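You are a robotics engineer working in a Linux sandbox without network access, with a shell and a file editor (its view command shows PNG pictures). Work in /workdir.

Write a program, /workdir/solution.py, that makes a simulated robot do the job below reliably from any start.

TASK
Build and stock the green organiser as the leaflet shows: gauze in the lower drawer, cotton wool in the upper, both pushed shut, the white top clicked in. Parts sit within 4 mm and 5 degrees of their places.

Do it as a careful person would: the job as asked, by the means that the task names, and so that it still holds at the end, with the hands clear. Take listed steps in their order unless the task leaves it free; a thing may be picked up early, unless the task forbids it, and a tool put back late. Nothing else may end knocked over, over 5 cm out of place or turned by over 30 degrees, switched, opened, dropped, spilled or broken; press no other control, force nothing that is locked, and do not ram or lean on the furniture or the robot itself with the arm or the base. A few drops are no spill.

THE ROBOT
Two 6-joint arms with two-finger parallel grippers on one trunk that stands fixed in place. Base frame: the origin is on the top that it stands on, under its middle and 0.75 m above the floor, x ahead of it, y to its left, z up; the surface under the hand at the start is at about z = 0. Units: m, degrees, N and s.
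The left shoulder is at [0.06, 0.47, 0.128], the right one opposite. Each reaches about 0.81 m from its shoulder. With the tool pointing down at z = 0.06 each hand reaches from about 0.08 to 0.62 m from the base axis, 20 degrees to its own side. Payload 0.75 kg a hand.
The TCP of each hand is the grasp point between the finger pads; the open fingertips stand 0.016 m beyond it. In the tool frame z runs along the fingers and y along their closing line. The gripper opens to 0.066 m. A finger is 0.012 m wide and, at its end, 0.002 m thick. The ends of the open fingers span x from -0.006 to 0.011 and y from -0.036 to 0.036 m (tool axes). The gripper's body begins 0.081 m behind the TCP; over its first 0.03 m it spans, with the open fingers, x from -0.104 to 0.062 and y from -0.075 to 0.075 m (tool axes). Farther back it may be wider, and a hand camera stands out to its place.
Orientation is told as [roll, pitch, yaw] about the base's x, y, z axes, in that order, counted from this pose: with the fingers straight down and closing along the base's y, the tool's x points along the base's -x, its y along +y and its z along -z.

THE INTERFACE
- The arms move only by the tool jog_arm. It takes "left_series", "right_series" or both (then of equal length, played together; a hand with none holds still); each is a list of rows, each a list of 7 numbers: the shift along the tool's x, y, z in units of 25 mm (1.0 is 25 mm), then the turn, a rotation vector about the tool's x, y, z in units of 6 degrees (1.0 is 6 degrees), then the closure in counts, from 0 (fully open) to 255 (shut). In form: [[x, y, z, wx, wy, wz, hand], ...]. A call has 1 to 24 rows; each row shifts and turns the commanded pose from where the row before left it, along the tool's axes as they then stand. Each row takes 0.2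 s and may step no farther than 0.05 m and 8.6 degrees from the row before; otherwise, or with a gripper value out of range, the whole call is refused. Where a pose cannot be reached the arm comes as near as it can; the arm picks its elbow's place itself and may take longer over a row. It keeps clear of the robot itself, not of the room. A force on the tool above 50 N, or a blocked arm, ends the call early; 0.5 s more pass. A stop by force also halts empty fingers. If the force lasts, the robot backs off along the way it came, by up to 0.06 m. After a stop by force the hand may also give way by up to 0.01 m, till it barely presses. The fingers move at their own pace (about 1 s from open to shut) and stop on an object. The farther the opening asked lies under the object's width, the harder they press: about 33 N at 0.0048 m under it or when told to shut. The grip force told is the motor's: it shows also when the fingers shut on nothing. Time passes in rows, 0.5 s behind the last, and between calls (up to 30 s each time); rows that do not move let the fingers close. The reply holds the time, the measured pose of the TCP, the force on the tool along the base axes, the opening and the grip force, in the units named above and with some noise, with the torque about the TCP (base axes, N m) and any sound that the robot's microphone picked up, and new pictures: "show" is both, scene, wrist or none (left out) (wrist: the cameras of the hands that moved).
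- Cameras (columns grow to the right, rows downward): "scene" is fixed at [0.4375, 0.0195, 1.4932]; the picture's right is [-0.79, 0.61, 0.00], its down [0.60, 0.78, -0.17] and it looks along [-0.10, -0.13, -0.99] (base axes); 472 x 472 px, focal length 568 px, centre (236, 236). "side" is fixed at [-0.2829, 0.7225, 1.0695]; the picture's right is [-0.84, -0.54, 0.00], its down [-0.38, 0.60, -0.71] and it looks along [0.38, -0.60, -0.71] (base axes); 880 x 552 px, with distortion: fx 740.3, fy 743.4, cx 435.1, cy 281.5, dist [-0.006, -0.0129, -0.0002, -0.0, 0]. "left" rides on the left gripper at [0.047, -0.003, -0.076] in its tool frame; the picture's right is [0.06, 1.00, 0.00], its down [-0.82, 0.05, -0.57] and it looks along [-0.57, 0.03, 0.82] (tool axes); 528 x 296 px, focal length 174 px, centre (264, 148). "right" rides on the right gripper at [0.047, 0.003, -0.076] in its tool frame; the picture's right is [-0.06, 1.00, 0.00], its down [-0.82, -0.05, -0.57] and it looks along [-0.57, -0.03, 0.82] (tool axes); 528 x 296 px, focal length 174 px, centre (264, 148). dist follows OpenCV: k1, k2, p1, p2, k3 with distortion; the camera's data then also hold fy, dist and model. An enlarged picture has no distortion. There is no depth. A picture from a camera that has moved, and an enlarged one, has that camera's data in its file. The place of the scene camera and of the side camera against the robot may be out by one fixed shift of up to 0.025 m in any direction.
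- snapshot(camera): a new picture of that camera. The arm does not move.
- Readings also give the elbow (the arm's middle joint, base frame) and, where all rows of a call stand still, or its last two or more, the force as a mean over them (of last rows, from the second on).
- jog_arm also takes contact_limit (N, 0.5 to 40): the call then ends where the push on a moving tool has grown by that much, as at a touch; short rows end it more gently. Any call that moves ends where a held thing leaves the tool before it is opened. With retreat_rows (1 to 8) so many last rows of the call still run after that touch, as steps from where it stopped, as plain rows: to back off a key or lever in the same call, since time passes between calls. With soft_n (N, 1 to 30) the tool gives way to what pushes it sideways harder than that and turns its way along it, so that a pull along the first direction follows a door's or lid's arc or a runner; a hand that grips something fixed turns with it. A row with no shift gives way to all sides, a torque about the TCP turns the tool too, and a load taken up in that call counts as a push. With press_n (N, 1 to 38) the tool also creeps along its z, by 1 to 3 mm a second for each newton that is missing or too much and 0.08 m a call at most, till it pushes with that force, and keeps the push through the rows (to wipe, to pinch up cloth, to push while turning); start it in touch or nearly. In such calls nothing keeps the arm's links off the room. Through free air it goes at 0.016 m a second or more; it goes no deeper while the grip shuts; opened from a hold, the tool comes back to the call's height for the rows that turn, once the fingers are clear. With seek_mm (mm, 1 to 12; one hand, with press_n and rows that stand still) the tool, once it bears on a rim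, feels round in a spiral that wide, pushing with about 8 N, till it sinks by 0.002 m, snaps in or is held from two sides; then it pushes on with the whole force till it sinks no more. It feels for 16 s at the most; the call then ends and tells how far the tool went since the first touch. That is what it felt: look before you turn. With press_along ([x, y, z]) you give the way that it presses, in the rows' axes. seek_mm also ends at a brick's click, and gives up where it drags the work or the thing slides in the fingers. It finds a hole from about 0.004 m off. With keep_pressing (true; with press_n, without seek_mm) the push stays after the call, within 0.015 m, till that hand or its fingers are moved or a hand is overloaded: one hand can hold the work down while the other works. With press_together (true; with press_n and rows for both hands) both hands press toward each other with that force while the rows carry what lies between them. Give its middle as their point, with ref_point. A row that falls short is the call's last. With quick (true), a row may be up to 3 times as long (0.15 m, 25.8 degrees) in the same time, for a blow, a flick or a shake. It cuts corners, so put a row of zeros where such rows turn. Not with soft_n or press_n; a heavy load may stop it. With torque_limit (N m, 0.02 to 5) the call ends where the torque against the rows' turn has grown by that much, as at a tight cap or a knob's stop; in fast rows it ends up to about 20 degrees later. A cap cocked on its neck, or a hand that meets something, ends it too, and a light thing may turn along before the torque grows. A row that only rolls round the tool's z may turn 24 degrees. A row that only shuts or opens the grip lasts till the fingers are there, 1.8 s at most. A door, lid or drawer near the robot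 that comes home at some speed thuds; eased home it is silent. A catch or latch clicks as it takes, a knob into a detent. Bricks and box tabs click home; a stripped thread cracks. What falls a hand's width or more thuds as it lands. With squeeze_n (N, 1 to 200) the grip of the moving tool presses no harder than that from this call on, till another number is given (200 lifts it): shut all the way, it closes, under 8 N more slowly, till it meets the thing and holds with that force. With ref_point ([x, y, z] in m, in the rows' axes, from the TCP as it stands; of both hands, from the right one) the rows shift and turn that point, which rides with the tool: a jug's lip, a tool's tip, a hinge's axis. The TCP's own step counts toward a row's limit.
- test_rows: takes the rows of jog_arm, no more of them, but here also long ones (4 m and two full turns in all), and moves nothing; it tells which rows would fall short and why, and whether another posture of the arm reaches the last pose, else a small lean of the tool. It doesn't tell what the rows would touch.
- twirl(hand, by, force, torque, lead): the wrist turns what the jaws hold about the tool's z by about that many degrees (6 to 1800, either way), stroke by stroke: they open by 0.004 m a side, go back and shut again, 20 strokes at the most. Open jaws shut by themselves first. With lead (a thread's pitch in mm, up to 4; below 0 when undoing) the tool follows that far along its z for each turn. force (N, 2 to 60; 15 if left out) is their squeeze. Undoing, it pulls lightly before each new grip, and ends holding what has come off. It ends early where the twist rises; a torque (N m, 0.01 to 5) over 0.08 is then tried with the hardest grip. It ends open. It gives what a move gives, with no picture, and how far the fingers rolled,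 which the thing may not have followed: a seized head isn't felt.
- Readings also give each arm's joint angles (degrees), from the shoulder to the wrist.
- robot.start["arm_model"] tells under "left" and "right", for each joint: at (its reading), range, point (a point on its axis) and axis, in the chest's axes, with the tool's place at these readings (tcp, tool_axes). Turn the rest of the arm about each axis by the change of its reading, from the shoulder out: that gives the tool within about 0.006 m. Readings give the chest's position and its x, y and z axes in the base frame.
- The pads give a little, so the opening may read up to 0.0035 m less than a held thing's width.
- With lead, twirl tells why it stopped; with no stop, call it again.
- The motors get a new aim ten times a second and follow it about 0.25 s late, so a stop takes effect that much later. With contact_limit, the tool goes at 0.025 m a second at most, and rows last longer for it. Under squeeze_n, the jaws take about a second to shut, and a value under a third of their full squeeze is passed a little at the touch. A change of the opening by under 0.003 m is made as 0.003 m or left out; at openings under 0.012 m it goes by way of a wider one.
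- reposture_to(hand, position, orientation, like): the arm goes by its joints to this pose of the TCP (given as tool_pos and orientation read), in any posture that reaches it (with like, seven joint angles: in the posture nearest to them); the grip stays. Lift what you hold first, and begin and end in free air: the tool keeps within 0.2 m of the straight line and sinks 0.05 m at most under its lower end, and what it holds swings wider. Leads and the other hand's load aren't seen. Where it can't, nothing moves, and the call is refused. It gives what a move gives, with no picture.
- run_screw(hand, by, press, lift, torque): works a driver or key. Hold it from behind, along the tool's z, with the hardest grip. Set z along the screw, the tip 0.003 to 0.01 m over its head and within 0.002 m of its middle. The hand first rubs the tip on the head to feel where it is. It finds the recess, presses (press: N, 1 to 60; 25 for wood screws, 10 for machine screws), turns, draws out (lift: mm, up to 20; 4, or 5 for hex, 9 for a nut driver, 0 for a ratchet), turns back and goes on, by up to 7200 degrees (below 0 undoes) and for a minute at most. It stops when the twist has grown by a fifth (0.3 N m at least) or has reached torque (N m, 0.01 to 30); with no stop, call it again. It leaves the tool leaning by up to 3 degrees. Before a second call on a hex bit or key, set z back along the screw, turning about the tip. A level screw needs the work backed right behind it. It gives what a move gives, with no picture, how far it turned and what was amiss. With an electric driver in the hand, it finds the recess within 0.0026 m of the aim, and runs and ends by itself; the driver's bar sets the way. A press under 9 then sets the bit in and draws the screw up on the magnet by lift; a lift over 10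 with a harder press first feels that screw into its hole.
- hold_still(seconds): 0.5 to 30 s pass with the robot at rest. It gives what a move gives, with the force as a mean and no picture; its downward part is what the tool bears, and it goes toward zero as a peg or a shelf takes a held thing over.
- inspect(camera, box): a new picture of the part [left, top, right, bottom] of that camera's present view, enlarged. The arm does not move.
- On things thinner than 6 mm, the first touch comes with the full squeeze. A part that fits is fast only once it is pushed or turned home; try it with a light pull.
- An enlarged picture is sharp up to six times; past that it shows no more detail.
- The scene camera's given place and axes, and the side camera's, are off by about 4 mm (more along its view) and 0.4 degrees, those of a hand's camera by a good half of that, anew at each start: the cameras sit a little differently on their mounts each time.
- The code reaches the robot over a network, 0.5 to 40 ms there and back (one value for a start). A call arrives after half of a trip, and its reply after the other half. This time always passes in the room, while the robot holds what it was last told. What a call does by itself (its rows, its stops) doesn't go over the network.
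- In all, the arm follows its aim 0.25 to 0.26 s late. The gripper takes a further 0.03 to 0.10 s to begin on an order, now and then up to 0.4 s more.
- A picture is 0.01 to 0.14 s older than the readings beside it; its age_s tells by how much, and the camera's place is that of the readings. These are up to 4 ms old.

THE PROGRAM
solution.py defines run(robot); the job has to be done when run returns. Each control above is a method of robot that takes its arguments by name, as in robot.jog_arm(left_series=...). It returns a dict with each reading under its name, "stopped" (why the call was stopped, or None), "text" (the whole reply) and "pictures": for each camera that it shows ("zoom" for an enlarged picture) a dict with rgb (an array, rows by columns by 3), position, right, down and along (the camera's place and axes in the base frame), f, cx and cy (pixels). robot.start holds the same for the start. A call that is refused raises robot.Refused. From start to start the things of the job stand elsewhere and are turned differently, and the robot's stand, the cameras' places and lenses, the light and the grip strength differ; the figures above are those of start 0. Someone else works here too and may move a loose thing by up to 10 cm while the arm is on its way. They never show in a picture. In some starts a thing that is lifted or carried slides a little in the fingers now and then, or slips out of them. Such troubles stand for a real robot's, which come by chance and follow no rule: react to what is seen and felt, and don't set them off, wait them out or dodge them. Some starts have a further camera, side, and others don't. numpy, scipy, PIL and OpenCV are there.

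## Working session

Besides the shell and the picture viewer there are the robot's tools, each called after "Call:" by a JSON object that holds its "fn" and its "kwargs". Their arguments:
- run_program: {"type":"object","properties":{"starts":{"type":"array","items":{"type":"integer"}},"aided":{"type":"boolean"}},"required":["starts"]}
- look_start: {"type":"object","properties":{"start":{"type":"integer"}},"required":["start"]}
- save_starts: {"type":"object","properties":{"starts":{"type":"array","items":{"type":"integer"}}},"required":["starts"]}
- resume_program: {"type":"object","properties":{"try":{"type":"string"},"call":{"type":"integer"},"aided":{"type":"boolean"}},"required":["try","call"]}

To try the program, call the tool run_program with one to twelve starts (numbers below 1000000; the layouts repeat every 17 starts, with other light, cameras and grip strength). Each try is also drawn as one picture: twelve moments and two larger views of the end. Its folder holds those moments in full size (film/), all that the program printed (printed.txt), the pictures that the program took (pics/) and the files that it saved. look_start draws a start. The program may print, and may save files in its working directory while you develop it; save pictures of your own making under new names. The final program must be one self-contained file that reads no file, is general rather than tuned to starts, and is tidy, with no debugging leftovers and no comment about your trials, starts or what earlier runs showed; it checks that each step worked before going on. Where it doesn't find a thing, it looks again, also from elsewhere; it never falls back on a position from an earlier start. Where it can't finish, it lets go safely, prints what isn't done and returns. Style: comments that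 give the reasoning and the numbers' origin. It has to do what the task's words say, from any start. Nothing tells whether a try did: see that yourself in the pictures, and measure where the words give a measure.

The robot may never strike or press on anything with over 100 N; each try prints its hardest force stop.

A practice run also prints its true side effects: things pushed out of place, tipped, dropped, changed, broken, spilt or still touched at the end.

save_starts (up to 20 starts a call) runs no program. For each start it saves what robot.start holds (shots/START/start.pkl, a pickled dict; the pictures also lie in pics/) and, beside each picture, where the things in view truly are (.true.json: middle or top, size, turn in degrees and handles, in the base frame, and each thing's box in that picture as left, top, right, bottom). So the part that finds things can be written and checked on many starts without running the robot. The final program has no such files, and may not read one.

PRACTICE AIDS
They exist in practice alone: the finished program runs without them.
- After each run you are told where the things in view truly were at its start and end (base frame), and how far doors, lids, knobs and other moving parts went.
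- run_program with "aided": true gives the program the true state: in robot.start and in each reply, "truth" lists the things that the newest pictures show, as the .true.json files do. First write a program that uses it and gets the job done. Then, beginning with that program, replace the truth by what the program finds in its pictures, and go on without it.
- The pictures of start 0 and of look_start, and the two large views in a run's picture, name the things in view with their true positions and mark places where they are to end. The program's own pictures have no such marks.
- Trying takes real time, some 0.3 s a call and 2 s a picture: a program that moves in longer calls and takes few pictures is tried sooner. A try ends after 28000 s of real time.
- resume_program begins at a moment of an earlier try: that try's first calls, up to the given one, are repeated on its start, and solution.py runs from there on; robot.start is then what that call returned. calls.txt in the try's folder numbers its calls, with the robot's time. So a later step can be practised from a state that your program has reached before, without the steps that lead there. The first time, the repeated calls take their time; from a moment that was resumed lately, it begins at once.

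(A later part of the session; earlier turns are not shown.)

```bash
cd /workdir && cat src/c_models.py src/d_vision.py
```

```text
# --------------------------------------------------------------------------------------
# The kit. Lengths are mm, measured from enlarged pictures and given for a shell 240 mm wide;
# the whole kit comes in one common scale, which is found from the shell.
# Shell frame: x to the right as seen from the drawers' side, y to the back, z up from its foot.
# --------------------------------------------------------------------------------------

FLOOR, RIM = 2.2, 99.6
INSIDE_Y = 73.4                          # inner faces of the front and back walls
BAY_LEFT, BAY_RIGHT = -117.4, -31.3      # inner faces of the drawers' bay
BAY_X = (BAY_LEFT + BAY_RIGHT) / 2
RAIL, LEDGE = 46.0, 92.0                 # what the upper drawer and the top rest on
TRAY_LEFT, TRAY_RIGHT = -28.8, 117.4     # inner faces of the part that takes the dividers
TRAY_X = (TRAY_LEFT + TRAY_RIGHT) / 2
LOW_Y, TALL_Y = -23.0, 18.9              # grooves of the long dividers
THIRD = 24.35                            # grooves of the low short dividers, from the tray's middle
PLATE = 1.42                             # half a divider's thickness
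DRAWER_X, DRAWER_Y, DRAWER_Z = 41.9, 74.7, 39.0
TOP_X, TOP_Y, TOP_Z = 42.3, 72.55, 16.4


def groove(x, y, facing, foot, height):
    """Two ribs with flared tops, standing out from a wall; facing 0 is toward +y."""
    section = ((1.7, foot), (4.15, foot), (4.15, height), (1.7, height - 4))
    return [apply(level(x, y, 0, facing * DEG), [(side * u, v, z) for u, z in section for v in (0, 3.6)])
            for side in (-1, 1)]


def floor_holes():
    """The tray's floor has patches of oval holes, lying and standing by turns."""
    patches = [(k * 48.45, -48.75, 2, 2) for k in (-1, 0, 1)] + [(0, -2.05, 9, 1)] + [(k * 37.3, 47.45, 4, 1) for k in (-1, 1)]
    marks = []
    for x, y, columns, rows in patches:
        for i, j in itertools.product(range(2 * columns + 1), range(2 * rows + 1)):
            if (i + j) % 2 == 0:
                a, b, phase = (2.0, 3.15, 0) if j % 2 else (3.15, 2.0, math.pi / 2)
                for angle in phase + np.arange(6) * math.pi / 3:
                    c, s = math.cos(angle), math.sin(angle)
                    point = (TRAY_X + x + (i - columns) * 6.01 + a * c, y + (j - rows) * 6.71 + b * s, FLOOR)
                    marks.append([point, (-a * s, b * c, 0), (b * c, a * s, 0), EZ])
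    return marks


def make_shell():
    def corner(radius, k):   # the rounded front right corner
        return 108.5 + radius * math.sin(k * math.pi / 8), -64.5 - radius * math.cos(k * math.pi / 8)

    bay, front_height = (BAY_LEFT, BAY_RIGHT), 42.5
    solids = [prism([(-120, -76), (-120, 76), (120, 76)] + [corner(11.5, k) for k in range(5)], (0, FLOOR)),
              box((-120, BAY_LEFT), (-76, INSIDE_Y), (FLOOR, RIM)),
              box((BAY_RIGHT, TRAY_LEFT), (-76, INSIDE_Y), (FLOOR, RIM)),
              box((-120, 120), (INSIDE_Y, 76), (FLOOR, RIM)),
              box(bay, (-76, -INSIDE_Y), (90.4, RIM)),
              box(bay, (-76, -68.6), (RAIL - 2, RAIL)),
              box((TRAY_LEFT, 108.5), (-76, -INSIDE_Y), (FLOOR, front_height))]
    solids += [prism([corner(r, j) for r in (8.9, 11.5) for j in (k, k + 1)], (FLOOR, front_height)) for k in range(4)]
    for xs in ((BAY_LEFT, BAY_LEFT + 6.5), (BAY_RIGHT - 6.5, BAY_RIGHT)):
        solids += [box(xs, (-INSIDE_Y, INSIDE_Y), (LEDGE - 2, LEDGE)), box(xs, (-68.6, INSIDE_Y), (RAIL - 2, RAIL))]
    ys = np.linspace(-64.5, INSIDE_Y, 7)   # the right wall sweeps up toward the back
    zs = np.polyval(np.polyfit([-64.5, -40, 0, 40, INSIDE_Y], [front_height, 49.9, 61.6, 79.3, RIM], 4), ys)
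    solids += [[(x, ys[j], z) for x in (TRAY_RIGHT, 120) for j in (k, k + 1) for z in (FLOOR, zs[j])] for k in range(6)]
    for y, height in ((LOW_Y, 40), (TALL_Y, 60)):
        solids += groove(TRAY_LEFT, y, -90, FLOOR, height) + groove(TRAY_RIGHT, y, 90, FLOOR, height)
    solids += groove(TRAY_X, INSIDE_Y, 180, FLOOR, 56.7)
    solids += groove(TRAY_X - THIRD, -INSIDE_Y, 0, FLOOR, 37.3) + groove(TRAY_X + THIRD, -INSIDE_Y, 0, FLOOR, 37.3)
    return Shape(solids, "green", floor_holes())


def divider_solids(length, height, grooves=()):
    """A plate along x on its tapered foot, with grooves on both faces."""
    half = length / 2
    solids = [np.vstack([box((-half, half), (-PLATE, PLATE), (6, height)), box((1 - half, half - 1), (-0.7, 0.7), (0,))])]
    for x in grooves:
        solids += groove(x, PLATE, 0, 6, height - 4) + groove(x, -PLATE, 180, 6, height - 4)
    return solids


def make_drawer():
    x, y, heights = DRAWER_X, DRAWER_Y, (1.8, DRAWER_Z)
    solids = [prism([(-x, -y), (x, -y), (x, y - 3.8), (x - 3.3, y), (3.3 - x, y), (-x, y - 3.8)], (0, 1.8)),
              box((-x, x), (-y, 1.9 - y), heights), box((3.3 - x, x - 3.3), (y - 1.9, y), heights),
              box((-9.5, 9.5), (-y - 12, -y), (14.7, 26.5))]
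    for side in (-1, 1):
        solids += [box((side * x, side * (x - 1.9)), (1.9 - y, y - 3.8), heights),
                   prism([(side * (x - u), y - v) for u, v in ((0, 3.8), (1.9, 3.8), (3.3, 1.9), (3.3, 0))], heights)]
    return Shape(solids, lambda u, v, w: "knob" if v < -y - 4 else "green")


def make_top():
    x, y, wall, heights = TOP_X, TOP_Y, 2.5, (3, TOP_Z)
    solids = [np.vstack([box((-x, x), (-y, y), (3,)), box((1 - x, x - 1), (1 - y, y - 1), (0,))]),
              box((wall - x, x - wall), (-1.7, 1.7), heights)]
    for side in (-1, 1):
        solids += [box((-x, x), (side * y, side * (y - wall)), heights),
                   box((side * x, side * (x - wall)), (wall - y, y - wall), heights)]
    return Shape(solids, "white")


def make_bottle():
    def paint(x, y, z):
        return "bright" if z > 96 else "brown" if z > 66 else "any"

    bands = [[point, np.cross(EZ, point), EZ * lighter, unit(point * (1, 1, 0))]
             for z, lighter in ((20.5, 1), (56.5, -1), (62.5, 0)) for point in ring(17.1, z, 36)]
    return Shape([np.vstack([ring(15.7, 0), ring(17.1, 4), ring(17.1, 73.5), ring(8, 94)]),
                  np.vstack([ring(10.8, 94), ring(10.8, 110.2)])], paint, bands, spacing=2.5)


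def make_cotton():
    outline = [(sx * x, sy * y) for sx in (-1, 1) for sy in (-1, 1) for x, y in ((23, 42), (20.5, 49), (13, 52))]
    return Shape([prism(outline, (0, 23))], "bright", rounded=True, roughness=1.2)


SHELL, DRAWER, TOP, BOTTLE, COTTON = make_shell(), make_drawer(), make_top(), make_bottle(), make_cotton()
GAUZE = Shape([box((-24.2, 24.2), (-52.4, 52.4), (0, 19.6))], "label", rounded=True)


@dataclass
class Divider:
    name: str
    length: float
    height: float
    grooves: tuple
    racked: tuple        # its place on the board on which the dividers come
    seat: tuple          # x, y and turn (degrees) in the shell
    mouth: float         # height of the lower of the two grooves that take it
    edge: float          # height of the highest edge on which its foot could land
    wall: tuple          # direction of a wall that is higher still and can guide it

    def __post_init__(self):
        self.solids = divider_solids(self.length, self.height, self.grooves)
        self.shape = Shape(self.solids, "white", spacing=2)


FRONT_ROW, BACK_ROW = (LOW_Y - PLATE - INSIDE_Y) / 2, (TALL_Y + PLATE + INSIDE_Y) / 2
DIVIDERS = [Divider("tall long divider", 144.9, 65.6, (0,), (0, -4.8), (TRAY_X, TALL_Y, 0), 60, 70, (-1, 0)),
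            Divider("low long divider", 144.9, 43.6, (-THIRD, THIRD), (0, -59), (TRAY_X, LOW_Y, 0), 40, 55, (-1, 0)),
            Divider("left short divider", 47.9, 40.1, (), (-68.7, -113.7), (TRAY_X - THIRD, FRONT_ROW, 90), 40, 46, (0, 0)),
            Divider("right short divider", 47.9, 40.1, (), (-1.5, -113.7), (TRAY_X + THIRD, FRONT_ROW, 90), 40, 46, (0, 0)),
            Divider("tall short divider", 52.2, 59.9, (), (66.5, -113.7), (TRAY_X, BACK_ROW, 90), 60, 68, (0, 1))]
BOARD = 8.3              # thickness of the boards on which the parts are laid out
RACK = Shape([box((-106.9, 106.9), (-141, 141), (0, BOARD))]
             + [solid + (*d.racked, BOARD) for d in DIVIDERS for solid in d.solids],
             lambda x, y, z: "white" if z > BOARD + 0.1 else "wood" if y < 20 else "any")

# How each thing may rest on the table, the right way up first.
RESTS = {shape: [np.eye(4)] for shape in (SHELL, RACK, DRAWER, GAUZE, COTTON, TOP, BOTTLE)}
RESTS[BOTTLE].append(shift(-50 * MM, 0, 17.1 * MM) @ turn(EY, math.pi / 2))
RESTS.update({d.shape: [np.eye(4), shift(z=(PLATE + 3.6 * bool(d.grooves)) * MM) @ turn(EX, math.pi / 2) @ pose(-d.shape.middle)] for d in DIVIDERS})

# From afar, the things themselves score more than this, and whatever else looks like them scores less.
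LIKENESS = {SHELL: 0.25, RACK: 0.25, BOTTLE: 0.25, DRAWER: 0.5, GAUZE: 0.5, COTTON: 0.55, TOP: 0.6}


# --------------------------------------------------------------------------------------
# Pictures, and fitting a shape's edges to them
# --------------------------------------------------------------------------------------

class View:
    """A picture with its camera. `camera` is the pose of (right, down, along) in the frame
    in which things are to be measured; `screens` are the bodies that may hide things."""

    def __init__(self, picture, camera=None, screens=()):
        self.rgb = np.asarray(picture["rgb"], np.float32)
        self.f = float(picture["f"])
        self.centre = np.array([picture["cx"], picture["cy"]], float) - 0.5   # to pixel indices
        self.size = np.array(self.rgb.shape[1::-1])
        self.camera = given_camera(picture) if camera is None else camera
        self.screens = list(screens)
        self.smooth = cv2.GaussianBlur(self.rgb, (0, 0), 0.6)

    def pixels(self, points):
        local = apply(inverse(self.camera), points)
        depth = local[..., 2:]
        return np.where(depth > 0.01, local[..., :2] / np.maximum(depth, 0.01) * self.f + self.centre, -1e4)

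    def rays(self, pixels):
        flat = (np.asarray(pixels, float) - self.centre) / self.f
        return np.concatenate([flat, np.ones_like(flat[..., :1])], -1) @ self.camera[:3, :3].T

    def at_height(self, pixels, z):
        rays = self.rays(pixels)
        return self.camera[:3, 3] + rays * (z - self.camera[2, 3]) / rays[..., 2:]

    def shows(self, points, border=3):
        pixels = self.pixels(points)
        shown = ((pixels >= border) & (pixels < self.size - 1 - border)).all(-1)
        for body in self.screens:
            back = inverse(body.pose)
            shown[shown] = ~body.solids.cut(apply(back, self.camera[:3, 3]), apply(back, points[shown]), body.berth)
        return shown

    def but(self, **changes):
        other = copy.copy(self)
        other.__dict__.update(changes)
        return other

    def shrunk(self, factor):
        rgb = cv2.resize(self.rgb, None, fx=1 / factor, fy=1 / factor, interpolation=cv2.INTER_AREA)
        return self.but(rgb=rgb, smooth=cv2.GaussianBlur(rgb, (0, 0), 0.6), size=np.array(rgb.shape[1::-1]),
                        f=self.f / factor, centre=(self.centre + 0.5) / factor - 0.5)

    def without(self, *bodies):
        return self.but(screens=[body for body in self.screens if body not in bodies])

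    def edges(self, shape, T, scale):
        """The shape's edge points in view: their indices, pixels and normals in the picture."""
        index = shape.edges_seen(apply(inverse(T), self.camera[:3, 3]) / scale)
        index = index[self.shows(apply(T, shape.points[index] * scale))]
        points = apply(T, shape.points[index] * scale)
        pixels = self.pixels(points)
        tangents = self.pixels(points + MM * shape.along[index] @ T[:3, :3].T) - pixels
        return index, pixels, unit(tangents)[:, ::-1] * (1, -1)

    def skin(self, shape, T, scale):
        """Each of the shape's colours that is in view, with the pixels at which it should show."""
        index = shape.skin_seen(apply(inverse(T), self.camera[:3, 3]) / scale)
        index = index[self.shows(apply(T, shape.skin[index] * scale))]
        pixels, colours = self.pixels(apply(T, shape.skin[index] * scale)), shape.colours[index]
        return [(name, pixels[colours == name]) for name in np.unique(colours) if name != "any"]


def given_camera(picture):
    u, _, vt = np.linalg.svd(np.array([picture["right"], picture["down"], picture["along"]], float).T)
    return pose(picture["position"], u @ vt)


def sample(image, pixels):
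    """The image between its pixels, at an array of (column, row)."""
    flat = pixels.reshape(-1, 2).astype(np.float32)
    padded = np.resize(flat, (-(-len(flat) // 1000), 1000, 2))   # remap limits a map's sides
    values = cv2.remap(image, padded, None, cv2.INTER_LINEAR, borderMode=cv2.BORDER_REPLICATE)
    return values.reshape(-1, *image.shape[2:])[:len(flat)].reshape(*pixels.shape[:-1], *image.shape[2:])


def colour_maps(view):
    """How well each pixel fits each colour that the models name, from 0 to 1."""
    def ramp(values, no, yes):
        return np.clip((values - no) / (yes - no), 0, 1)

    log = np.log(view.smooth + 5)
    light = log.mean(-1)
    tint = log - light[..., None]
    chroma = np.abs(tint).max(-1)
    cast = np.median(tint[chroma <= max(0.15, np.percentile(chroma, 20))], axis=0)   # most of the room is grey
    red, green, blue = np.moveaxis(tint - cast, -1, 0)
    green, warm, light = green - (red + blue) / 2, red - blue, light - np.percentile(light, 97)
    grey, blue = ramp(green, 0.14, 0.07) * ramp(abs(warm - 0.03), 0.3, 0.14), ramp(warm + green.clip(0), -0.2, -0.45)
    white = grey * ramp(light, -1.15, -0.75)
    return {"green": ramp(green, 0.08, 0.17), "knob": ramp(green, 0.06, 0.15), "white": white,
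            "bright": grey * ramp(light, -0.45, -0.2), "black": ramp(light, -0.6, -1.0), "wood": ramp(warm, 0.15, 0.33),
            "brown": ramp(warm, 0.05, 0.2) * ramp(light, -0.6, -0.95),
            "label": np.maximum(white, blue) * ndimage.maximum_filter(ndimage.uniform_filter(blue, 4), 31)}


def edge_motion(view, shape, T, scale, index, pixels, normals):
    """The edge points' weights, and how each moves across its edge with the shape's shift, turn and growth."""
    local = shape.points[index] * scale
    points = apply(T, local)
    eye_frame = apply(inverse(view.camera), points)
    pull = np.c_[normals, -(normals * eye_frame[:, :2]).sum(1) / eye_frame[:, 2]] * view.f / eye_frame[:, 2:]
    pull = pull @ view.camera[:3, :3].T @ T[:3, :3]
    # Points that crowd together in the picture tell no more than a few would.
    apart = np.linalg.norm(view.pixels(points + 3 * MM * shape.along[index] @ T[:3, :3].T) - pixels, axis=1)
    return shape.weight[index] * np.minimum(apart / 4, 1), np.c_[pull, np.cross(local, pull), (local * pull).sum(1)]


def edge_offers(view, shape, T, scale, reach):
    """Across each visible edge point of the shape, the picture's strongest edges within `reach` px:
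    their offsets (px) and merits (0 to 1), followed by what edge_motion gives."""
    index, pixels, normals = view.edges(shape, T, scale)
    if len(index) < 3:
        return None
    offsets = np.arange(-reach - 1, reach + 1.01, 0.5)
    lengthwise = normals[:, None, None, ::-1] * (-1, 1) * np.array([-2, -1, 0, 1, 2])[:, None]
    spots = pixels[:, None, None] + normals[:, None, None] * offsets[:, None, None] + lengthwise
    profile = sample(view.smooth, spots).mean(2)
    slope = profile[:, 2:] - profile[:, :-2]
    shade = slope.mean(-1)
    strength = np.sqrt(shade ** 2 + 2 * ((slope - shade[..., None]) ** 2).sum(-1))
    before, here, after = strength[:, :-2], strength[:, 1:-1], strength[:, 2:]
    place = offsets[2:-2] + 0.25 * (after - before) / np.maximum(2 * here - before - after, 1e-6)
    contrast = here / (profile[:, 2:-2].mean(-1) + 20)
    merit = np.where((here >= before) & (here > after), contrast ** 2 / (contrast ** 2 + 0.03 ** 2), 0)
    merit *= np.sqrt(here / (here.max(1, keepdims=True) + 1e-6))

    points = apply(T, shape.points[index] * scale)
    lighter = ((view.pixels(points + MM * shape.lighter[index] @ T[:3, :3].T) - pixels) * normals).sum(1)
    merit *= np.where(shade[:, 1:-1] * np.sign(lighter)[:, None] < -0.7 * here, 0.35, 1)
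    best = np.argsort(-merit, axis=1)[:, :4]
    return (np.take_along_axis(place, best, 1), np.take_along_axis(merit, best, 1),
            *edge_motion(view, shape, T, scale, index, pixels, normals))


def doubt(shifts, turns, growth=1e-6, about=(0, 0, 0)):
    """Covariance of a pose and scale: shifts in mm, turns in degrees about a point of the shape."""
    spread = np.diag(np.r_[np.broadcast_to(shifts, 3) * MM, np.broadcast_to(turns, 3) * DEG, growth])
    spread[:3, 3:6] = np.cross(about, spread[3:6, 3:6]).T
    return spread @ spread.T


CHANCE = 0.3             # the share of a shape's edges that a wrong pose finds in a busy picture


@dataclass
class Fit:
    pose: np.ndarray
    scale: float
    match: float = 0.0            # share of the expected edges that the pictures show
    support: float = 0.0          # weighted number of edge points found
    covariance: np.ndarray = None
    evidence: float = 0.0         # support beyond what chance gives, less a price for straying from the belief


def fit_edges(view, shape, guess, scale, covariance, reach=6, start=None, seeds=24):
    """Refines a pose, believed to be `guess` with that covariance, till the edges meet the picture's.

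    Thin walls give double edges and so false minima; several seeds are annealed side by side.
    """
    fit = Fit(guess if start is None else start, scale, covariance=covariance)
    random = np.random.default_rng(0)
    # Neighbouring points err alike, so their pull is reckoned as that of points 1.5 px in doubt.
    stiffness = inverse(covariance) * 1.5 ** 2
    for span, count in ((reach, seeds), (max(3, reach / 2), seeds // 2 + 1), (2, 1)):
        offers = edge_offers(view, shape, fit.pose, fit.scale, span)
        if offers is None:
            return Fit(guess, scale, covariance=covariance)
        place, merit, weight, motion = offers
        drift = np.r_[numbers(inverse(guess) @ fit.pose), fit.scale / scale - 1]
        seed_spread = inverse((motion.T * weight) @ motion / weight.sum() * 16 / span ** 2 + stiffness / 2)
        steps = random.standard_normal((count, 7)) @ np.linalg.cholesky((seed_spread + seed_spread.T) / 2).T
        steps[0] = 0
        for blur in np.geomspace(span / 2.5, 0.6, 8):
            miss = place - (steps @ motion.T)[..., None]
            share = merit * np.exp(-0.5 * np.minimum((miss / blur) ** 2, 60))
            met = share.max(-1) @ weight
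            share *= (weight / (share.sum(-1) + 0.15))[..., None]
            normal = (motion.T * share.sum(-1)[:, None]) @ motion + stiffness
            pull = (share * miss).sum(-1) @ motion - (drift + steps) @ stiffness
            steps += np.linalg.solve(normal, pull[..., None])[..., 0]
        evidence = met - CHANCE * weight.sum() - 0.3 * np.einsum("si,ij,sj->s", drift + steps, stiffness, drift + steps)
        best = np.argmax(evidence)
        fit = Fit(fit.pose @ small(steps[best]), fit.scale * (1 + steps[best, 6]), met[best] / weight.sum(),
                  met[best], inverse(normal[best]) * 1.5 ** 2, evidence[best])
    return fit


def edge_maps(view, blur):
    """How near each pixel lies to an edge of each of eight directions, less the clutter there."""
    log = np.log(view.smooth + 20)   # makes edges equally strong in dim and in bright light
    dx, dy = (cv2.Sobel(log, cv2.CV_32F, *order, scale=1 / 8) for order in ((1, 0), (0, 1)))
    xx, yy, xy = ((a * b).mean(-1) for a, b in ((dx, dx), (dy, dy), (dx, dy)))
    angle = 0.5 * np.arctan2(2 * xy, xx - yy)
    merit = (xx + yy) / (xx + yy + 0.04 ** 2)
    maps = np.dstack([cv2.GaussianBlur(merit * np.cos(angle - k * math.pi / 8) ** 16, (0, 0), blur) for k in range(8)])
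    return (maps - 0.7 * maps.mean(-1, keepdims=True)) * max(blur, 1)


def direction_of(normals):
    return np.round(np.arctan2(normals[..., 1], normals[..., 0]) * 8 / math.pi).astype(int) % 8


def search_edges(view, shape, variants, scale, reach, depths, keep=4):
    """Poses that are worth refining: the outline of each variant of the pose, at several
    relative distances, is slid over the picture by up to `reach` px."""
    pad = reach + 60
    maps = np.pad(edge_maps(view, 1.6), ((pad, pad), (pad, pad), (0, 0)))
    steps = np.arange(-reach, reach + 1, 2)
    slides = ((steps[:, None] * maps.shape[1] + steps) * 8).ravel()
    typical = variants[len(variants) // 2]
    index = view.edges(shape, typical, scale)[0]
    index = index[shape.weight[index] > 0.5]
    if len(index) < 8:
        return []
    index = index[np.linspace(0, len(index) - 1, min(len(index), 400)).astype(int)]
    middle, eye = apply(typical, shape.points[index].mean(0) * scale), view.camera[:3, 3]
    found = []
    for variant, depth in itertools.product(variants, depths):
        T = pose((middle - eye) * (depth - 1)) @ variant
        points = apply(T, shape.points[index] * scale)
        pixels = view.pixels(points)
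        tangents = view.pixels(points + MM * shape.along[index] @ T[:3, :3].T) - pixels
        columns, rows = (np.clip(pixels.round(), -59, view.size + 58).astype(int) + pad).T
        cells = (rows * maps.shape[1] + columns) * 8 + direction_of(tangents[:, ::-1] * (1, -1))
        score = maps.ravel()[slides[:, None] + cells].mean(1).reshape(len(steps), -1)
        peaks = np.argwhere((score == ndimage.maximum_filter(score, 3)) & (score >= 0.85 * score.max()))
        found += [(score[r, c], T, np.array([steps[c], steps[r]])) for r, c in peaks]
    chosen = []
    for _, T, slide in sorted(found, key=lambda item: -item[0]):
        if len(chosen) < keep and all(norm(slide - other) > 4 for _, other in chosen):
            chosen.append((T, slide))
    poses = []
    for T, slide in chosen:
        old, new = unit(view.rays([view.pixels(middle), view.pixels(middle) + slide]))
        poses.append(pose(eye, rot(np.cross(old, new))) @ pose(-eye) @ T)
    return poses


def locate(view, thing, covariance, reach=0, variants=None, depths=(1,)):
    """Fits a thing near where it is believed to be; with `reach` (px) its outline is searched for first."""
    view = view.without(thing)
    stray = thing.shape.roughness * view.f / norm(thing.centre - view.camera[:3, 3])
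    if stray > 1:
        view, reach = view.shrunk(stray), round(reach / stray)
    starts = [thing.pose]
    if reach:
        starts += search_edges(view, thing.shape, variants or [thing.pose], thing.scale, reach, depths)
    fits = [fit_edges(view, thing.shape, thing.pose, thing.scale, covariance, 6, start) for start in starts]
    best = max(fits, key=lambda fit: fit.evidence)
    return fit_edges(view, thing.shape, thing.pose, thing.scale, covariance, 4, best.pose)
```

```bash
cd /workdir && cat dev_tail.py ed.py mk.sh ev.sh sec.sh; ls; cat e.py
```

```text
# ======================= development only =======================
import os, pickle, time, traceback
np.set_printoptions(precision=2, suppress=True, linewidth=200)
U6 = np.array([1e3, 1e3, 1e3, 1 / DEG, 1 / DEG, 1 / DEG])
START = int(os.getcwd().split('start')[-1]) if 'start' in os.getcwd() else 0
T0 = time.time(); COUNT = [0, 0]; BENCH = []
def say(*a):
    print(f'[{time.time()-T0:4.0f}s c{COUNT[0]}]', *a, flush=True)
def true_things(word, s=None):
    return [t for t in TRUTH[(START if s is None else s) % 17]['things'] if word in t['name']]
def true_shell(s=None):
    t = true_things('shell', s)[0]
    return level(*t['centre'][:2], t['foot_top_z'][0], t['yaw'] * DEG), t['size'][0] / .24
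def overlay(name, view, items, S=1.5):
    im = (255 * (np.clip(view.rgb[:, :, ::-1], 0, 255) / 255) ** .7).astype('u1'); im = cv2.resize(im, None, fx=S, fy=S, interpolation=cv2.INTER_CUBIC)
    for k, (thing, T) in enumerate(items):
        for p in view.without(thing).edges(thing.shape, T, thing.scale)[1]:
            cv2.circle(im, tuple(np.round(((p + .5) * S - .5) * 8).astype(int)), 5, [(0, 0, 255), (255, 0, 255), (0, 200, 255)][k % 3], -1, cv2.LINE_AA, 3)
    cv2.imwrite(name + '.jpg', im, [1, 85])
def packed(view):
    return view.but(rgb=cv2.imencode('.png', view.rgb.astype('u1'))[1], smooth=None,
                    screens=[(getattr(b, 'name', ''), b.solids.corner_sets, b.pose, b.berth) for b in view.screens]).__dict__
_locate = locate
def locate(view, thing, covariance, *a, **k):
    t = time.time(); fit = _locate(view, thing, covariance, *a, **k); COUNT[1] += 1
    say(f'fit {COUNT[1]:03d} {thing.name}{"*" if a and a[0] else ""}: match {fit.match:.2f} sup {fit.support:.0f} ev {fit.evidence:.0f} d', numbers(inverse(thing.pose) @ fit.pose) * U6, 'sd', np.sqrt(np.diag(fit.covariance))[:6] * U6, f'{time.time()-t:.1f}s')
    pickle.dump(([packed(view.without(thing))], thing.name, thing.pose, thing.scale, covariance, a, k, fit.pose), open(f'f{COUNT[1]:03d}.pkl', 'wb'))
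    return fit
LATEST = {}
class Counting:
    def __init__(s, robot): s.robot = robot; s.start = robot.start; s.Refused = robot.Refused; s.log = open('replies.txt', 'w')
    def __getattr__(s, n):
        def f(**k):
            r = getattr(s.robot, n)(**k); COUNT[0] += 1
            if n != 'inspect':
                s.last = r; s.log.write(f'--- {COUNT[0]} {n} {[(a, b if "series" not in a else len(b)) for a, b in k.items()]}\n{r["text"]}\n'); s.log.flush()
            if r.get('stopped'): say('STOPPED', r['stopped'])
            for name in {t['name'] for t in r.get('truth') or []}: LATEST[name] = [dict(t, call=COUNT[0]) for t in r['truth'] if t['name'] == name]
            for line in r['text'].split('\n'):
                if any(w in line.lower() for w in ('sound', 'hear', 'click', 'thud')): say('SOUND', line, [(a, b) for a, b in r.items() if 'hear' in a or 'sound' in a])
            return r
        return f
WORDS = {SHELL: 'shell', DRAWER: 'green drawer', GAUZE: 'gauze', COTTON: 'folded', BOTTLE: 'spirit', TOP: 'organiser top', **{d.shape: d.name.replace('left', 'low').replace('right', 'low') for d in DIVIDERS}}
def true_in_shell(bench, thing):
    """centre and yaw in the shell: believed minus true"""
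    c = [t for n, ts in LATEST.items() if WORDS[thing.shape] in n for t in ts if t['call'] > COUNT[0] - 2]; s = LATEST.get('green organiser shell')
    if not c or not s: return ''
    t = min(c, key=lambda t: norm(t['centre'] - thing.centre)); s = s[0]; W = level(*s['centre'][:2], s['foot_top_z'][0], s['yaw'] * DEG)
    rel = inverse(bench.shell.pose) @ thing.pose
    return f"ERR {(apply(rel, thing.solids.middle) - apply(inverse(W), t['centre'])) * 1e3} yaw {wrap(yaw_of(rel) / DEG - t['yaw'] + s['yaw'], 90):.1f} tilt {t['tilt']} z {t['foot_top_z']} shell {s['centre']} {s['yaw']}"
MOVES = []
_follow = Arm.follow
def follow(self, postures, *a, **k):
    q0, d0 = self.joints, self.droop.copy()
    try: return _follow(self, postures, *a, **k)
    finally: MOVES.append(dict(call=COUNT[0], arm=self.name, q0=q0, path=np.array(postures), q1=self.joints, aim=self.chain.joints(self.command) + self.offsets, droop=d0, offsets=self.offsets.copy(), force=self.bench.robot.last[self.name + '_ft_force']))
Arm.follow = follow
def truth_room(bench, berth):
    R, L = map(np.array, (TRUTH[START % 17]['room'], TRUTH[START % 17]['leaflet'])); bench.furnish(R, Thing('leaflet', LEAFLET, L, 1., berth))
def true_pose(t, shape, sc):
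    T = level(*t['centre'], t['yaw'] * DEG)
    if t['tilt'] > 60: T = level(*t['centre'], -80 * DEG) @ turn(EY, math.pi / 2)
    return T @ pose(-shape.middle * sc)
def truth_things(bench):
    W, sc = true_shell(); bench.shell.resize(W, sc); bench.table = W[2, 3]; bench.things = [bench.shell]; truth_room(bench, .005)
    for a in bench.arms: a.berth = 0.
    out = {}
    for name, word, k, shape in (('drawer', 'green drawer', 0, DRAWER), ('drawer2', 'green drawer', 1, DRAWER), ('gauze', 'gauze', 0, GAUZE), ('cotton', 'folded', 0, COTTON), ('bottle', 'spirit', 0, BOTTLE), ('top', 'organiser top', 0, TOP)):
        out[name] = Thing(name, shape, true_pose(true_things(word)[k], shape, sc), sc)
    t = true_things('low long')[0]
    rack = Thing('rack', RACK, level(*t['centre'][:2], W[2, 3], t['yaw'] * DEG) @ shift(y=59 * MM * sc), sc)
    bench.things += [rack, *out.values()]; bench.unseen = []
    bench.lenses['scene'].camera = pickle.load(open('/workdir/cams.pkl', 'rb'))[START]
    out.update({t.name: t for t in unpack(bench, rack)})
    return out
def truth_jobs(bench):
    T = truth_things(bench); D = sorted([T['drawer'], T['drawer2']], key=lambda t: norm(t.centre - apply(bench.shell.pose, (-.07, -.16, 0))))
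    return [DividerJob(bench, T[d.name], d) for d in DIVIDERS] + [DrawerJob(bench, D[0]), StockJob(bench, T['gauze']), DrawerJob(bench, D[1], RAIL), StockJob(bench, T['cotton'], RAIL), BottleJob(bench, T['bottle']), TopJob(bench, T['top'])]
def _after(name, show):
    f = globals()[name]
    def g(*a, **k):
        t = time.time(); r = f(*a, **k); say(name, show(r, *a), f'{time.time()-t:.1f}s'); return r
    globals()[name] = g
def start_error(thing):
    c = true_things(WORDS.get(thing.shape, '?'))
    return (min((thing.centre - t['centre'] for t in c), key=norm) * 1e3).round() if c else ''
_after('adjust', lambda r, b, S: r.round(1).tolist())
_after('clear_view', lambda r, b: [a.tool[:3, 3] for a in b.arms])
_after('get_bearings', lambda r, b: f"shell err {numbers(inverse(true_shell()[0]) @ b.shell.pose) * U6} {b.shell.scale:.3f}/{true_shell()[1]:.3f} room {(numbers(inverse(np.array(TRUTH[START % 17]['room'])) @ b.fixtures[-1].pose) * U6)[[0, 1, 5]]} {[(a.offsets / DEG).round(1) for a in b.arms]}")
_after('examine', lambda r, b, thing, T: f'{thing.name} {r} at {thing.placed(T).centre * 100} err {start_error(thing) if r else ""}')
_after('roll_call', lambda r, b, *a: [t.name for t in b.lost])
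_after('unpack', lambda r, b, rack: [np.ptp(x.solids.corners, axis=0) for x in b.boards])
def _wrap(cls, name, show):
    f = getattr(cls, name)
    def g(self, *a, **k):
        t = time.time(); r = f(self, *a, **k); say(name, show(self, r), f'{time.time()-t:.1f}s'); return r
    setattr(cls, name, g)
_wrap(Job, 'plan', lambda s, r: f'{type(s).__name__} {s.thing.name} {s.arm.name} cost {COST} at {s.grasp[:3, 3] * 1e3} z {s.grasp[:3, 2]} x {s.grasp[:3, 0]} end {s.way[-1][:3, 3] * 1e3 / s.thing.scale}')
_wrap(Job, 'take', lambda s, r: ('width', s.bench.robot.last[s.arm.name + '_gripper_width'], s.bench.robot.last[s.arm.name + '_grip_force']))
_wrap(Job, 'hover', lambda s, r: (s.misses(s.way[1]).min(0) * 1e3, s.misses(s.way[1]).max(0) * 1e3))
_wrap(Watch, 'measure', lambda s, r: f"{numbers(inverse(s.bench.shell.pose) @ s.thing.pose) * U6 / np.repeat([s.thing.scale, 1], 3)} cam {numbers(inverse(s.site) @ s.error @ s.site) * U6} {true_in_shell(s.bench, s.thing)}")
_wrap(Job, 'do', lambda s, r: f'DONE {type(s).__name__} {s.thing.name} {s.offset() if hasattr(s, "home") else ""}')
_wrap(Job, 'reach_for', lambda s, r: f'{s.arm.name} cost {COST} z {r[:3, 2]} width {s.bench.robot.last[s.arm.name + "_gripper_width"]}')
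_wrap(Watch, '__init__', lambda s, r: apply(inverse(s.bench.shell.pose), (s.arm.other.tool @ s.arm.other.mount)[:3, 3]) * 1e3)
_run = run
def main(robot): _run(robot)
def run(robot):
    try: main(Counting(robot))
    except Exception as e: say('CRASH', repr(e)[:300], [(x.name, x.lineno) for x in traceback.extract_tb(e.__traceback__)[-12:]])
    pickle.dump(MOVES, open('moves.pkl', 'wb')); say('end'); print('\n' * 3000)
_rate = rate
def rate(arm, costs, tools, stages, *a):
    r = _rate(arm, costs, tools, stages, *a)
    if len(r) and os.environ.get('WHY'):
        q = arm.chain.joints(np.array(tools)); st = arm.strain(q); total = costs + st.max(1)
        say('rate:', arm.name, 'reach per pose', np.isfinite(st).sum(0), 'all', np.isfinite(total).sum(), 'of', len(total), 'good', np.isfinite(r).sum(), 'best', r.min())
        for i in np.argsort(total)[:np.isfinite(total).sum()][::max(1, np.isfinite(total).sum() // 4)] if r.min() == np.inf else [r.argmin()]:
            out = []
            for part, hand, obstacles in stages:
                c = [arm.clearance(q[i, part], hand, [b]) for b in obstacles]; k = int(np.argmin([x.min() for x in c])); b = obstacles[k]
                out.append((getattr(b, 'name', 'fix%d' % (arm.bench.fixtures.index(b) if b in arm.bench.fixtures else -1)), (c[k] * 1e3).round().tolist()))
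            say('   z', tools[i][1][:3, 2], out)
    return r
_cheapest = cheapest
def cheapest(options, *a):
    options = list(options); COST[:] = [round(float(min([o[0] for o in options], default=np.inf)), 2)]; return _cheapest(options, *a)
COST = []

SHAPES = dict(shell=SHELL, rack=RACK, drawer=DRAWER, gauze=GAUZE, cotton=COTTON, bottle=BOTTLE, top=TOP, **{d.name: d.shape for d in DIVIDERS})
def save_state(bench):
    key = {v: k for k, v in SHAPES.items()}
    pickle.dump(dict(start=START, table=bench.table, room=bench.fixtures[-1].pose, leaflet=bench.fixtures[2].pose, berth=bench.fixtures[-1].berth, boards=[(b.solids.corner_sets, b.pose, b.berth) for b in bench.boards],
        things=[(t.name, key[t.shape], t.pose, t.scale, t.berth, 0) for t in bench.things], scene=bench.lenses['scene'].camera,
        arms=[dict(offsets=a.offsets, mount=a.mount, read_tool=a.read_tool, command=a.command, droop=a.droop, closure=a.closure, berth=a.berth,
                   hand=(a.hand.opening, a.hand.load and bench.things.index(a.hand.load), a.hand.grip)) for a in bench.arms]), open(f's{COUNT[0]:03d}.pkl', 'wb'))
def load_state(bench, f):
    s = pickle.load(open(f, 'rb')); bench.table = s['table']; bench.furnish(s['room'], Thing('leaflet', LEAFLET, s['leaflet'], 1., s['berth'])); bench.unseen = []; bench.lenses['scene'].camera = s['scene']
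    bench.boards = [Body(Solids(c), T, b) for c, T, b in s['boards']]
    bench.things = [Thing(n, SHAPES[k], T, sc, b) for n, k, T, sc, b, _ in s['things']]; bench.shell = next(t for t in bench.things if t.shape is SHELL)
    for a, d in zip(bench.arms, s['arms']):
        a.__dict__.update(d); o, l, g = d['hand']; a.hand = Hand(o, l and bench.things[l], g)
def _saving(cls, name):
    f = getattr(cls, name)
    def g(self, *a, **k): save_state(self.bench); return f(self, *a, **k)
    setattr(cls, name, g)
for _n in ('plan', 'bring_over', 'reach_for'): _saving(Job, _n)
def sub(f,a,b,n=1):
    s=open(f).read();assert a in s,(f,a);open(f,'w').write(s.replace(a,b,n))
def cut(f,a,b,new):
    s=open(f).read();i=s.index(a);k=s.index(b,i) if b else len(s);open(f,'w').write(s[:i]+new+s[k:])
import glob
A,B,C,D,E,F,G,H,I=(glob.glob(f'/workdir/src/{c}_*.py')[0] for c in 'abcdefghi');M='/workdir/src/m_jobs.py';T='/workdir/dev_tail.py'
K='/workdir/src/k_survey.py';N='/workdir/src/n_parts.py';Z='/workdir/src/z_main.py'
#!/bin/bash
cd /workdir; 
cat src/[a-z]_*.py dev_truth.py dev_tail.py ${1:-e.py} > solution.py; python3 -c "import solution"
#!/bin/bash
# events of runs
for r in "$@"; do echo "== $r"; grep . /workdir/runs/$r/printed.txt | grep -v '^ ' | grep -v '] fit \|adjust\|] measure\|__init__\|] hover\|roll_call \[\]\|clear_view\|] take\|] plan [A-Za-z]*Job\|] unpack\|examine .* True\|reach_for' | sed 's/  */ /g; s/\[ /[/g; s/array//g; s/do DONE [A-Za-z]*Job//; s/ \[(.*//' | uniq | cut -c1-${W:-130}; done
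#!/bin/bash
# sec.sh run firstcall lastcall [keep fits]
awk -v a=$2 -v b=$3 '{if (match($0,/ c[0-9]+\]/)) c=substr($0,RSTART+2,RLENGTH-3)+0; if (c>=a && c<=b && length($0)) print}' /workdir/runs/$1/printed.txt | grep -v "${4:-] fit }\|roll_call \[\]\|clear_view" | sed 's/  */ /g; s/\[ /[/g; s/ cam \[[^]]*\]//; s/ sd \[[^]]*\]//; s/array//g; s/ tilt 0 z \[[^]]*\]//; s/ [0-9]\.[0-9]s$//' | cut -c1-${W:-170}
all_truth.txt
an1.py
an10.py
an11.py
an12.py
an13.py
an14.py
an15.py
an16.py
an17.py
an18.py
an19.py
an2.py
an20.py
an21.py
an22.py
an23.py
an24.py
an25.py
an26.py
an27.py
an28.py
an29.py
an3.py
an30.py
an31.py
an32.py
an33.py
an34.py
an35.py
an4.py
an5.py
an6.py
an7.py
an8.py
an9.py
cams.pkl
camshift.pkl
dev.py
dev_cal.py
dev_tail.py
dev_truth.py
e.py
ed.py
ev.sh
exp_lib.py
fake.py
fk.py
kin0.py
lg.sh
meas.py
mk.sh
mktruth.py
mont.py
mv.py
p.py
par.sh
pics
plans.py
pm.py
pm2.py
runs
sec.sh
sf.py
shellfit.pkl
shots
solution.py
src
start0
sv.py
t.py
truth.py
v
```

```bash
cd /workdir && cp -r src /tmp/src_ctx7 && grep -h SOUND runs/023_*/printed.txt | cut -c1-220; cat src/a_geometry.py | sed -n 1,30p; grep -n "def \|^[A-Z_, ]* =" src/a_geometry.py src/b_shapes.py src/e_body.py | cut -c1-170
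```

```text
[1256s c612] SOUND heard: snap [('heard', 'snap')]
[1148s c677] SOUND heard: snap [('heard', 'snap')]
[1322s c780] SOUND heard: pop [('heard', 'pop')]
[1211s c564] SOUND heard: thud [('heard', 'thud')]
[1724s c817] SOUND heard: snap [('heard', 'snap')]
import copy
import itertools
import math
from contextlib import contextmanager, suppress
from dataclasses import dataclass
from functools import cached_property, lru_cache

import cv2
import numpy as np
from scipy import ndimage
from scipy.linalg import block_diag
from scipy.optimize import least_squares
from scipy.spatial import ConvexHull
from scipy.spatial.transform import Rotation

MM = 0.001
DEG = math.pi / 180
EX, EY, EZ = np.eye(3)
inverse = np.linalg.inv


class Setback(Exception):
    """A step did not go as planned; the message tells what was seen."""


# --------------------------------------------------------------------------------------
# Poses (4 x 4 matrices)
# --------------------------------------------------------------------------------------

def rot(vector):
src/a_geometry.py:16:MM = 0.001
src/a_geometry.py:17:DEG = math.pi / 180
src/a_geometry.py:18:EX, EY, EZ = np.eye(3)
src/a_geometry.py:30:def rot(vector):
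src/a_geometry.py:34:def rotvec(matrix):
src/a_geometry.py:38:def pose(place=(0, 0, 0), axes=None):
src/a_geometry.py:39:    T = np.eye(4)
src/a_geometry.py:46:def shift(x=0.0, y=0.0, z=0.0):
src/a_geometry.py:50:def turn(axis, angle):
src/a_geometry.py:54:def swivelled(T, point, axis, degrees):
src/a_geometry.py:59:def apply(T, points):
src/a_geometry.py:63:def apply_each(poses, points):
src/a_geometry.py:67:def scaled(T, scale):
src/a_geometry.py:71:def small(step):
src/a_geometry.py:76:def numbers(T):
src/a_geometry.py:80:def adjoint(T):
src/a_geometry.py:86:def gap(A, B):
src/a_geometry.py:92:def between(A, B, part):
src/a_geometry.py:96:def norm(vector):
src/a_geometry.py:100:def unit(vectors):
src/a_geometry.py:105:def yaw_of(T):
src/a_geometry.py:109:def wrap(angle, period=2 * math.pi):
src/a_geometry.py:113:def level(x, y, z, yaw):
src/a_geometry.py:118:DOWN = pose(axes=np.diag([-1.0, 1.0, -1.0]))
src/a_geometry.py:119:HALF_TURNS = (np.eye(4), turn(EZ, math.pi))
src/b_shapes.py:7:def box(xs, ys, zs):
src/b_shapes.py:11:def grid(xs, ys, step):
src/b_shapes.py:15:def prism(outline, zs):
src/b_shapes.py:19:def ring(radius, z, count=24):
src/b_shapes.py:24:def creases(hull):
src/b_shapes.py:36:    def __init__(self, corner_sets):
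src/b_shapes.py:48:    def wire(self):
src/b_shapes.py:57:    def near(self, low, high, berth=0.0):
src/b_shapes.py:61:    def distance(self, points):
src/b_shapes.py:66:    def cut(self, eye, points, berth=0.0):
src/b_shapes.py:79:    def gaps(self, other, poses, enough):
src/b_shapes.py:93:def solids_mm(*corner_sets):
src/b_shapes.py:106:    def __init__(self, corner_sets, paint, marks=(), spacing=3.0, rounded=False, roughness=0.0):
src/b_shapes.py:120:    def _sample_edges(self, spacing):
src/b_shapes.py:154:    def _sample_faces(self, spacing):
src/b_shapes.py:165:    def edges_seen(self, eye):
src/b_shapes.py:173:    def skin_seen(self, eye):
src/e_body.py:7:def hinge(axis, angles, offset=(0, 0, 0)):
src/e_body.py:10:    T = np.tile(pose(offset), (*np.shape(angles), 1, 1))
src/e_body.py:21:    def __init__(self, model, chest):
src/e_body.py:31:    def frames(self, q):
src/e_body.py:39:    def tool(self, q):
src/e_body.py:42:    def joints(self, T):
src/e_body.py:54:    def eased(self, T):
src/e_body.py:66:UPPER_ARM = solids_mm(box((-20, 20), (-52, 52), (-20, 60)), box((-10, 10), (-20, 20), (60, 300)), box((28, 72), (-48, 48), (280, 320)),
src/e_body.py:68:FOREARM = solids_mm(box((-18, 18), (-55, 55), (-15, 50)), box((-12, 12), (-22, 22), (50, 200)),
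src/e_body.py:70:OUTRIGGER = solids_mm(box((-118, -62), (-27, 27), (-145, -95)), box((-62, -42), (-27, 27), (-140, -118)))
src/e_body.py:71:PALM = solids_mm(box((-38, 20), (-76, 76), (-108, -78)), box((20, 62), (-14, 14), (-104, -72)),
src/e_body.py:73:PEDESTAL = solids_mm(np.vstack([ring(105, -140, 8), ring(105, -50, 8)]), np.vstack([ring(65, -50, 8), ring(65, 25, 8)]))
src/e_body.py:74:MAST = solids_mm(np.vstack([ring(58, -10, 12), ring(58, 60, 12), ring(45, 125, 12) - (8, 0, 0)]),
src/e_body.py:76:TIP = 16 * MM            # the fingertips stand this far beyond the TCP
src/e_body.py:80:def fingers(opening_mm):
src/e_body.py:89:LOWEST, HIGHEST = np.array([[-170, -95, 32, -168, 14, -168, 14], [170, 67, 165, 168, 123, 168, 180]]) * DEG
src/e_body.py:90:EASE = np.array([20, 12, 35, 40, 30, 25, 10]) * DEG
src/e_body.py:93:def strain(q):
src/e_body.py:100:def sweep(a, b):
```

```bash
cd /workdir && ./ev.sh 023_start118 | tail -32
```

```text
[1257s c595] plan SetAside top right cost [11.16] at [-2.71 82.14 22.3 ] z [0.59 -0.2 -0.78] x [0.81 0.14 0.57] end [32.24 -224.3 
top: no free way for the right arm
top: the top could not be put in its place
[1345s c599] plan SetAside top right cost [11.03] at [-2.71 82.14 22.3 ] z [0.59 -0.2 -0.78] x [0.81 0.14 0.57] end [14.74 -225.62
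top: no free way for the right arm
[1405s c601] plan SetAside top right cost [10.48] at [-2.71 82.14 22.3 ] z [0.59 -0.2 -0.78] x [0.81 0.14 0.57] end [32.24 -224.3 
top: no free way for the right arm
[1467s c603] plan SetAside top right cost [10.57] at [-2.71 82.14 22.3 ] z [0.59 -0.2 -0.78] x [0.81 0.14 0.57] end [30.92 -206.8 
top: no free way for the right arm
[1532s c605] plan SetAside top right cost [10.36] at [-2.71 82.14 22.3 ] z [0.59 -0.2 -0.78] x [0.81 0.14 0.57] end [48.42 -205.47
top: no free way for the right arm
top: the top could not be put in its place
[1621s c609] plan SetAside top right cost [10.59] at [-2.71 82.14 22.3 ] z [0.59 -0.2 -0.78] x [0.81 0.14 0.57] end [30.92 -206.8 
top: no free way for the right arm
[1683s c611] plan SetAside top right cost [10.9] at [-2.71 82.14 22.3 ] z [0.59 -0.2 -0.78] x [0.81 0.14 0.57] end [13.42 -208.12 
top: no free way for the right arm
[1744s c613] plan SetAside top right cost [10.56] at [-2.71 82.14 22.3 ] z [0.59 -0.2 -0.78] x [0.81 0.14 0.57] end [13.42 -208.12
top: no free way for the right arm
[1807s c615] plan SetAside top right cost [10.49] at [-2.71 82.14 22.3 ] z [0.59 -0.2 -0.78] x [0.81 0.14 0.57] end [13.42 -208.12
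top: no free way for the right arm
top: the top could not be put in its place
[1892s c619] plan SetAside top right cost [10.35] at [-2.71 82.14 22.3 ] z [0.59 -0.2 -0.78] x [0.81 0.14 0.57] end [29.59 -189.3 
top: no free way for the right arm
[1955s c621] plan SetAside top right cost [10.75] at [-2.71 82.14 22.3 ] z [0.59 -0.2 -0.78] x [0.81 0.14 0.57] end [30.92 -206.8 
top: no free way for the right arm
[2014s c623] plan SetAside top right cost [10.49] at [-2.71 82.14 22.3 ] z [0.59 -0.2 -0.78] x [0.81 0.14 0.57] end [30.92 -206.8 
top: no free way for the right arm
[2077s c625] plan SetAside top right cost [10.44] at [-2.71 82.14 22.3 ] z [0.59 -0.2 -0.78] x [0.81 0.14 0.57] end [-4.08 -209.45
top: no free way for the right arm
top: the top could not be put in its place
Stopped, the top could not be put in its place. Not done: top.
[2142s c630] end
```

```bash
cd /workdir && W=200 ./sec.sh 023_start102 530 640 | grep -v __init__; W=200 ./sec.sh 023_start104 660 690 | grep -v __init__
```

```text
[1129s c533] take ('width', 0.0214, 30.8) 14.1s
[1152s c541] measure [83.76 48.92 119.55 -0.65 0.49 89.95] ERR [-0.32 1.48 0.35] yaw -6.0 tilt 1 z [0.122, 0.234] shell [0.365, -0.091, 0.051] -81.0
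[1155s c544] measure [82.34 45.53 70.82 -1.14 0.61 89.84] ERR [-0.54 1.2 -0.42] yaw -6.2 tilt 1 z [0.073, 0.185] shell [0.365, -0.091, 0.051] -81.0
[1160s c550] measure [80.75 46.79 74.82 0.37 0.16 89.01] ERR [-0.51 1.11 -0.33] yaw -6.0 tilt 1 z [0.077, 0.19] shell [0.365, -0.091, 0.051] -81.0
[1162s c552] hover (([-0.42, -0.05, 0.88]), ([-0.29, 0.48, 0.88])) 10.7s
[1168s c555] measure [81.86 46.3 3.87 -0.61 0.93 89.21] ERR [-0.65 0.87 -0.79] yaw -6.8 tilt 1 z [0.005, 0.117] shell [0.365, -0.091, 0.051] -81.0
[1175s c562] measure [81.88 47.61 1.9 -0.5 0.5 90.19] ERR [-0.99 0.89 -0.79] yaw -7.8 shell [0.365, -0.091, 0.051] -81.0
[1175s c562] do DONE BottleJob bottle [0.33 2.02 0.31] 62.3s
[1183s c564] plan TopJob top right cost [4.8] at [-41.92 27.48 19.64] z [-0. -0.87 -0.5 ] x [-0. 0.5 -0.87] end [-74.35 0. 94.6 ]
[1196s c575] take ('width', 0.0017, 31.0) 12.7s
[1216s c583] measure [-74.94 0.08 118.48 0.22 0.22 -179.27] ERR [-0.6 0.18 -1.63] yaw 0.7 shell [0.365, -0.091, 0.051] -81.0
[1219s c586] measure [-73.24 -0.17 102.67 -0.41 0.08 179.86] ERR [-0.86 0.26 -1.77] yaw 0.9 shell [0.365, -0.091, 0.051] -81.0
[1223s c591] hover (([-0.55, 0.04, 0.79]), ([-0.41, 0.24, 2.44]))
[1227s c594] measure [-74.48 0.15 94.9 0.09 0.06 -179.95] ERR [-1.1 0.42 -0.72] yaw 1.0 shell [0.365, -0.091, 0.051] -81.0
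[1233s c599] measure [-73.94 0.12 91.85 0.1 0.25 -179.54] ERR [-0.55 0.37 -1.83] yaw 0.5 shell [0.365, -0.091, 0.051] -81.0
[1246s c608] measure [-76.51 0.09 93.46 -0.54 0.29 -179.64] ERR [-3.12 0.34 -0.18] yaw 0.4 shell [0.365, -0.091, 0.051] -81.0
[1247s c609] reach_for right cost [0.48] z [0.04 0.05 -1. ] width 0.0 13.4s
[1256s c612] SOUND heard: snap [('heard', 'snap')]
[1259s c615] measure [-74.53 -0.14 91.14 -0.37 0.28 -179.65] ERR [-1.11 0.1 -1.56] yaw 0.3 shell [0.365, -0.091, 0.051] -81.0
[1259s c615] do DONE TopJob top [0.63 0.46 1.29] 83.7s
The organiser is built and stocked.
[1270s c621] end
[1117s c660] measure [-73.69 -1.02 95.5 0.39 -0.02 179.97] ERR [-1.03 0.21 -0.77] yaw -0.0 shell [0.427, -0.083, 0.049] -81.0
[1123s c665] measure [-74.99 -0.01 92.43 0.37 0.24 179.81] ERR [-1.55 0.13 0.05] yaw -0.2 shell [0.427, -0.083, 0.049] -81.0
[1134s c672] measure [-75.72 0.07 92.98 0.47 0.27 179.73] ERR [-2.3 0.22 0.62] yaw -0.3 shell [0.427, -0.083, 0.049] -81.0
[1136s c674] reach_for right cost [0.7] z [0.22 0.26 -0.94] width 0.0 12.5s
[1148s c677] SOUND heard: snap [('heard', 'snap')]
[1150s c680] measure [-74.21 -2.69 90.51 -0.07 0.79 -179.87] ERR [-0.77 -2.74 -0.93] yaw 0.1 shell [0.424, -0.087, 0.049] -81.0
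[1153s c680] plan TopJob top left cost [1.9] at [2.83 0. 21.86] z [-0.5 0. -0.87] x [-0.87 0. 0.5 ] end [-74.35 0. 94.6 ]
```

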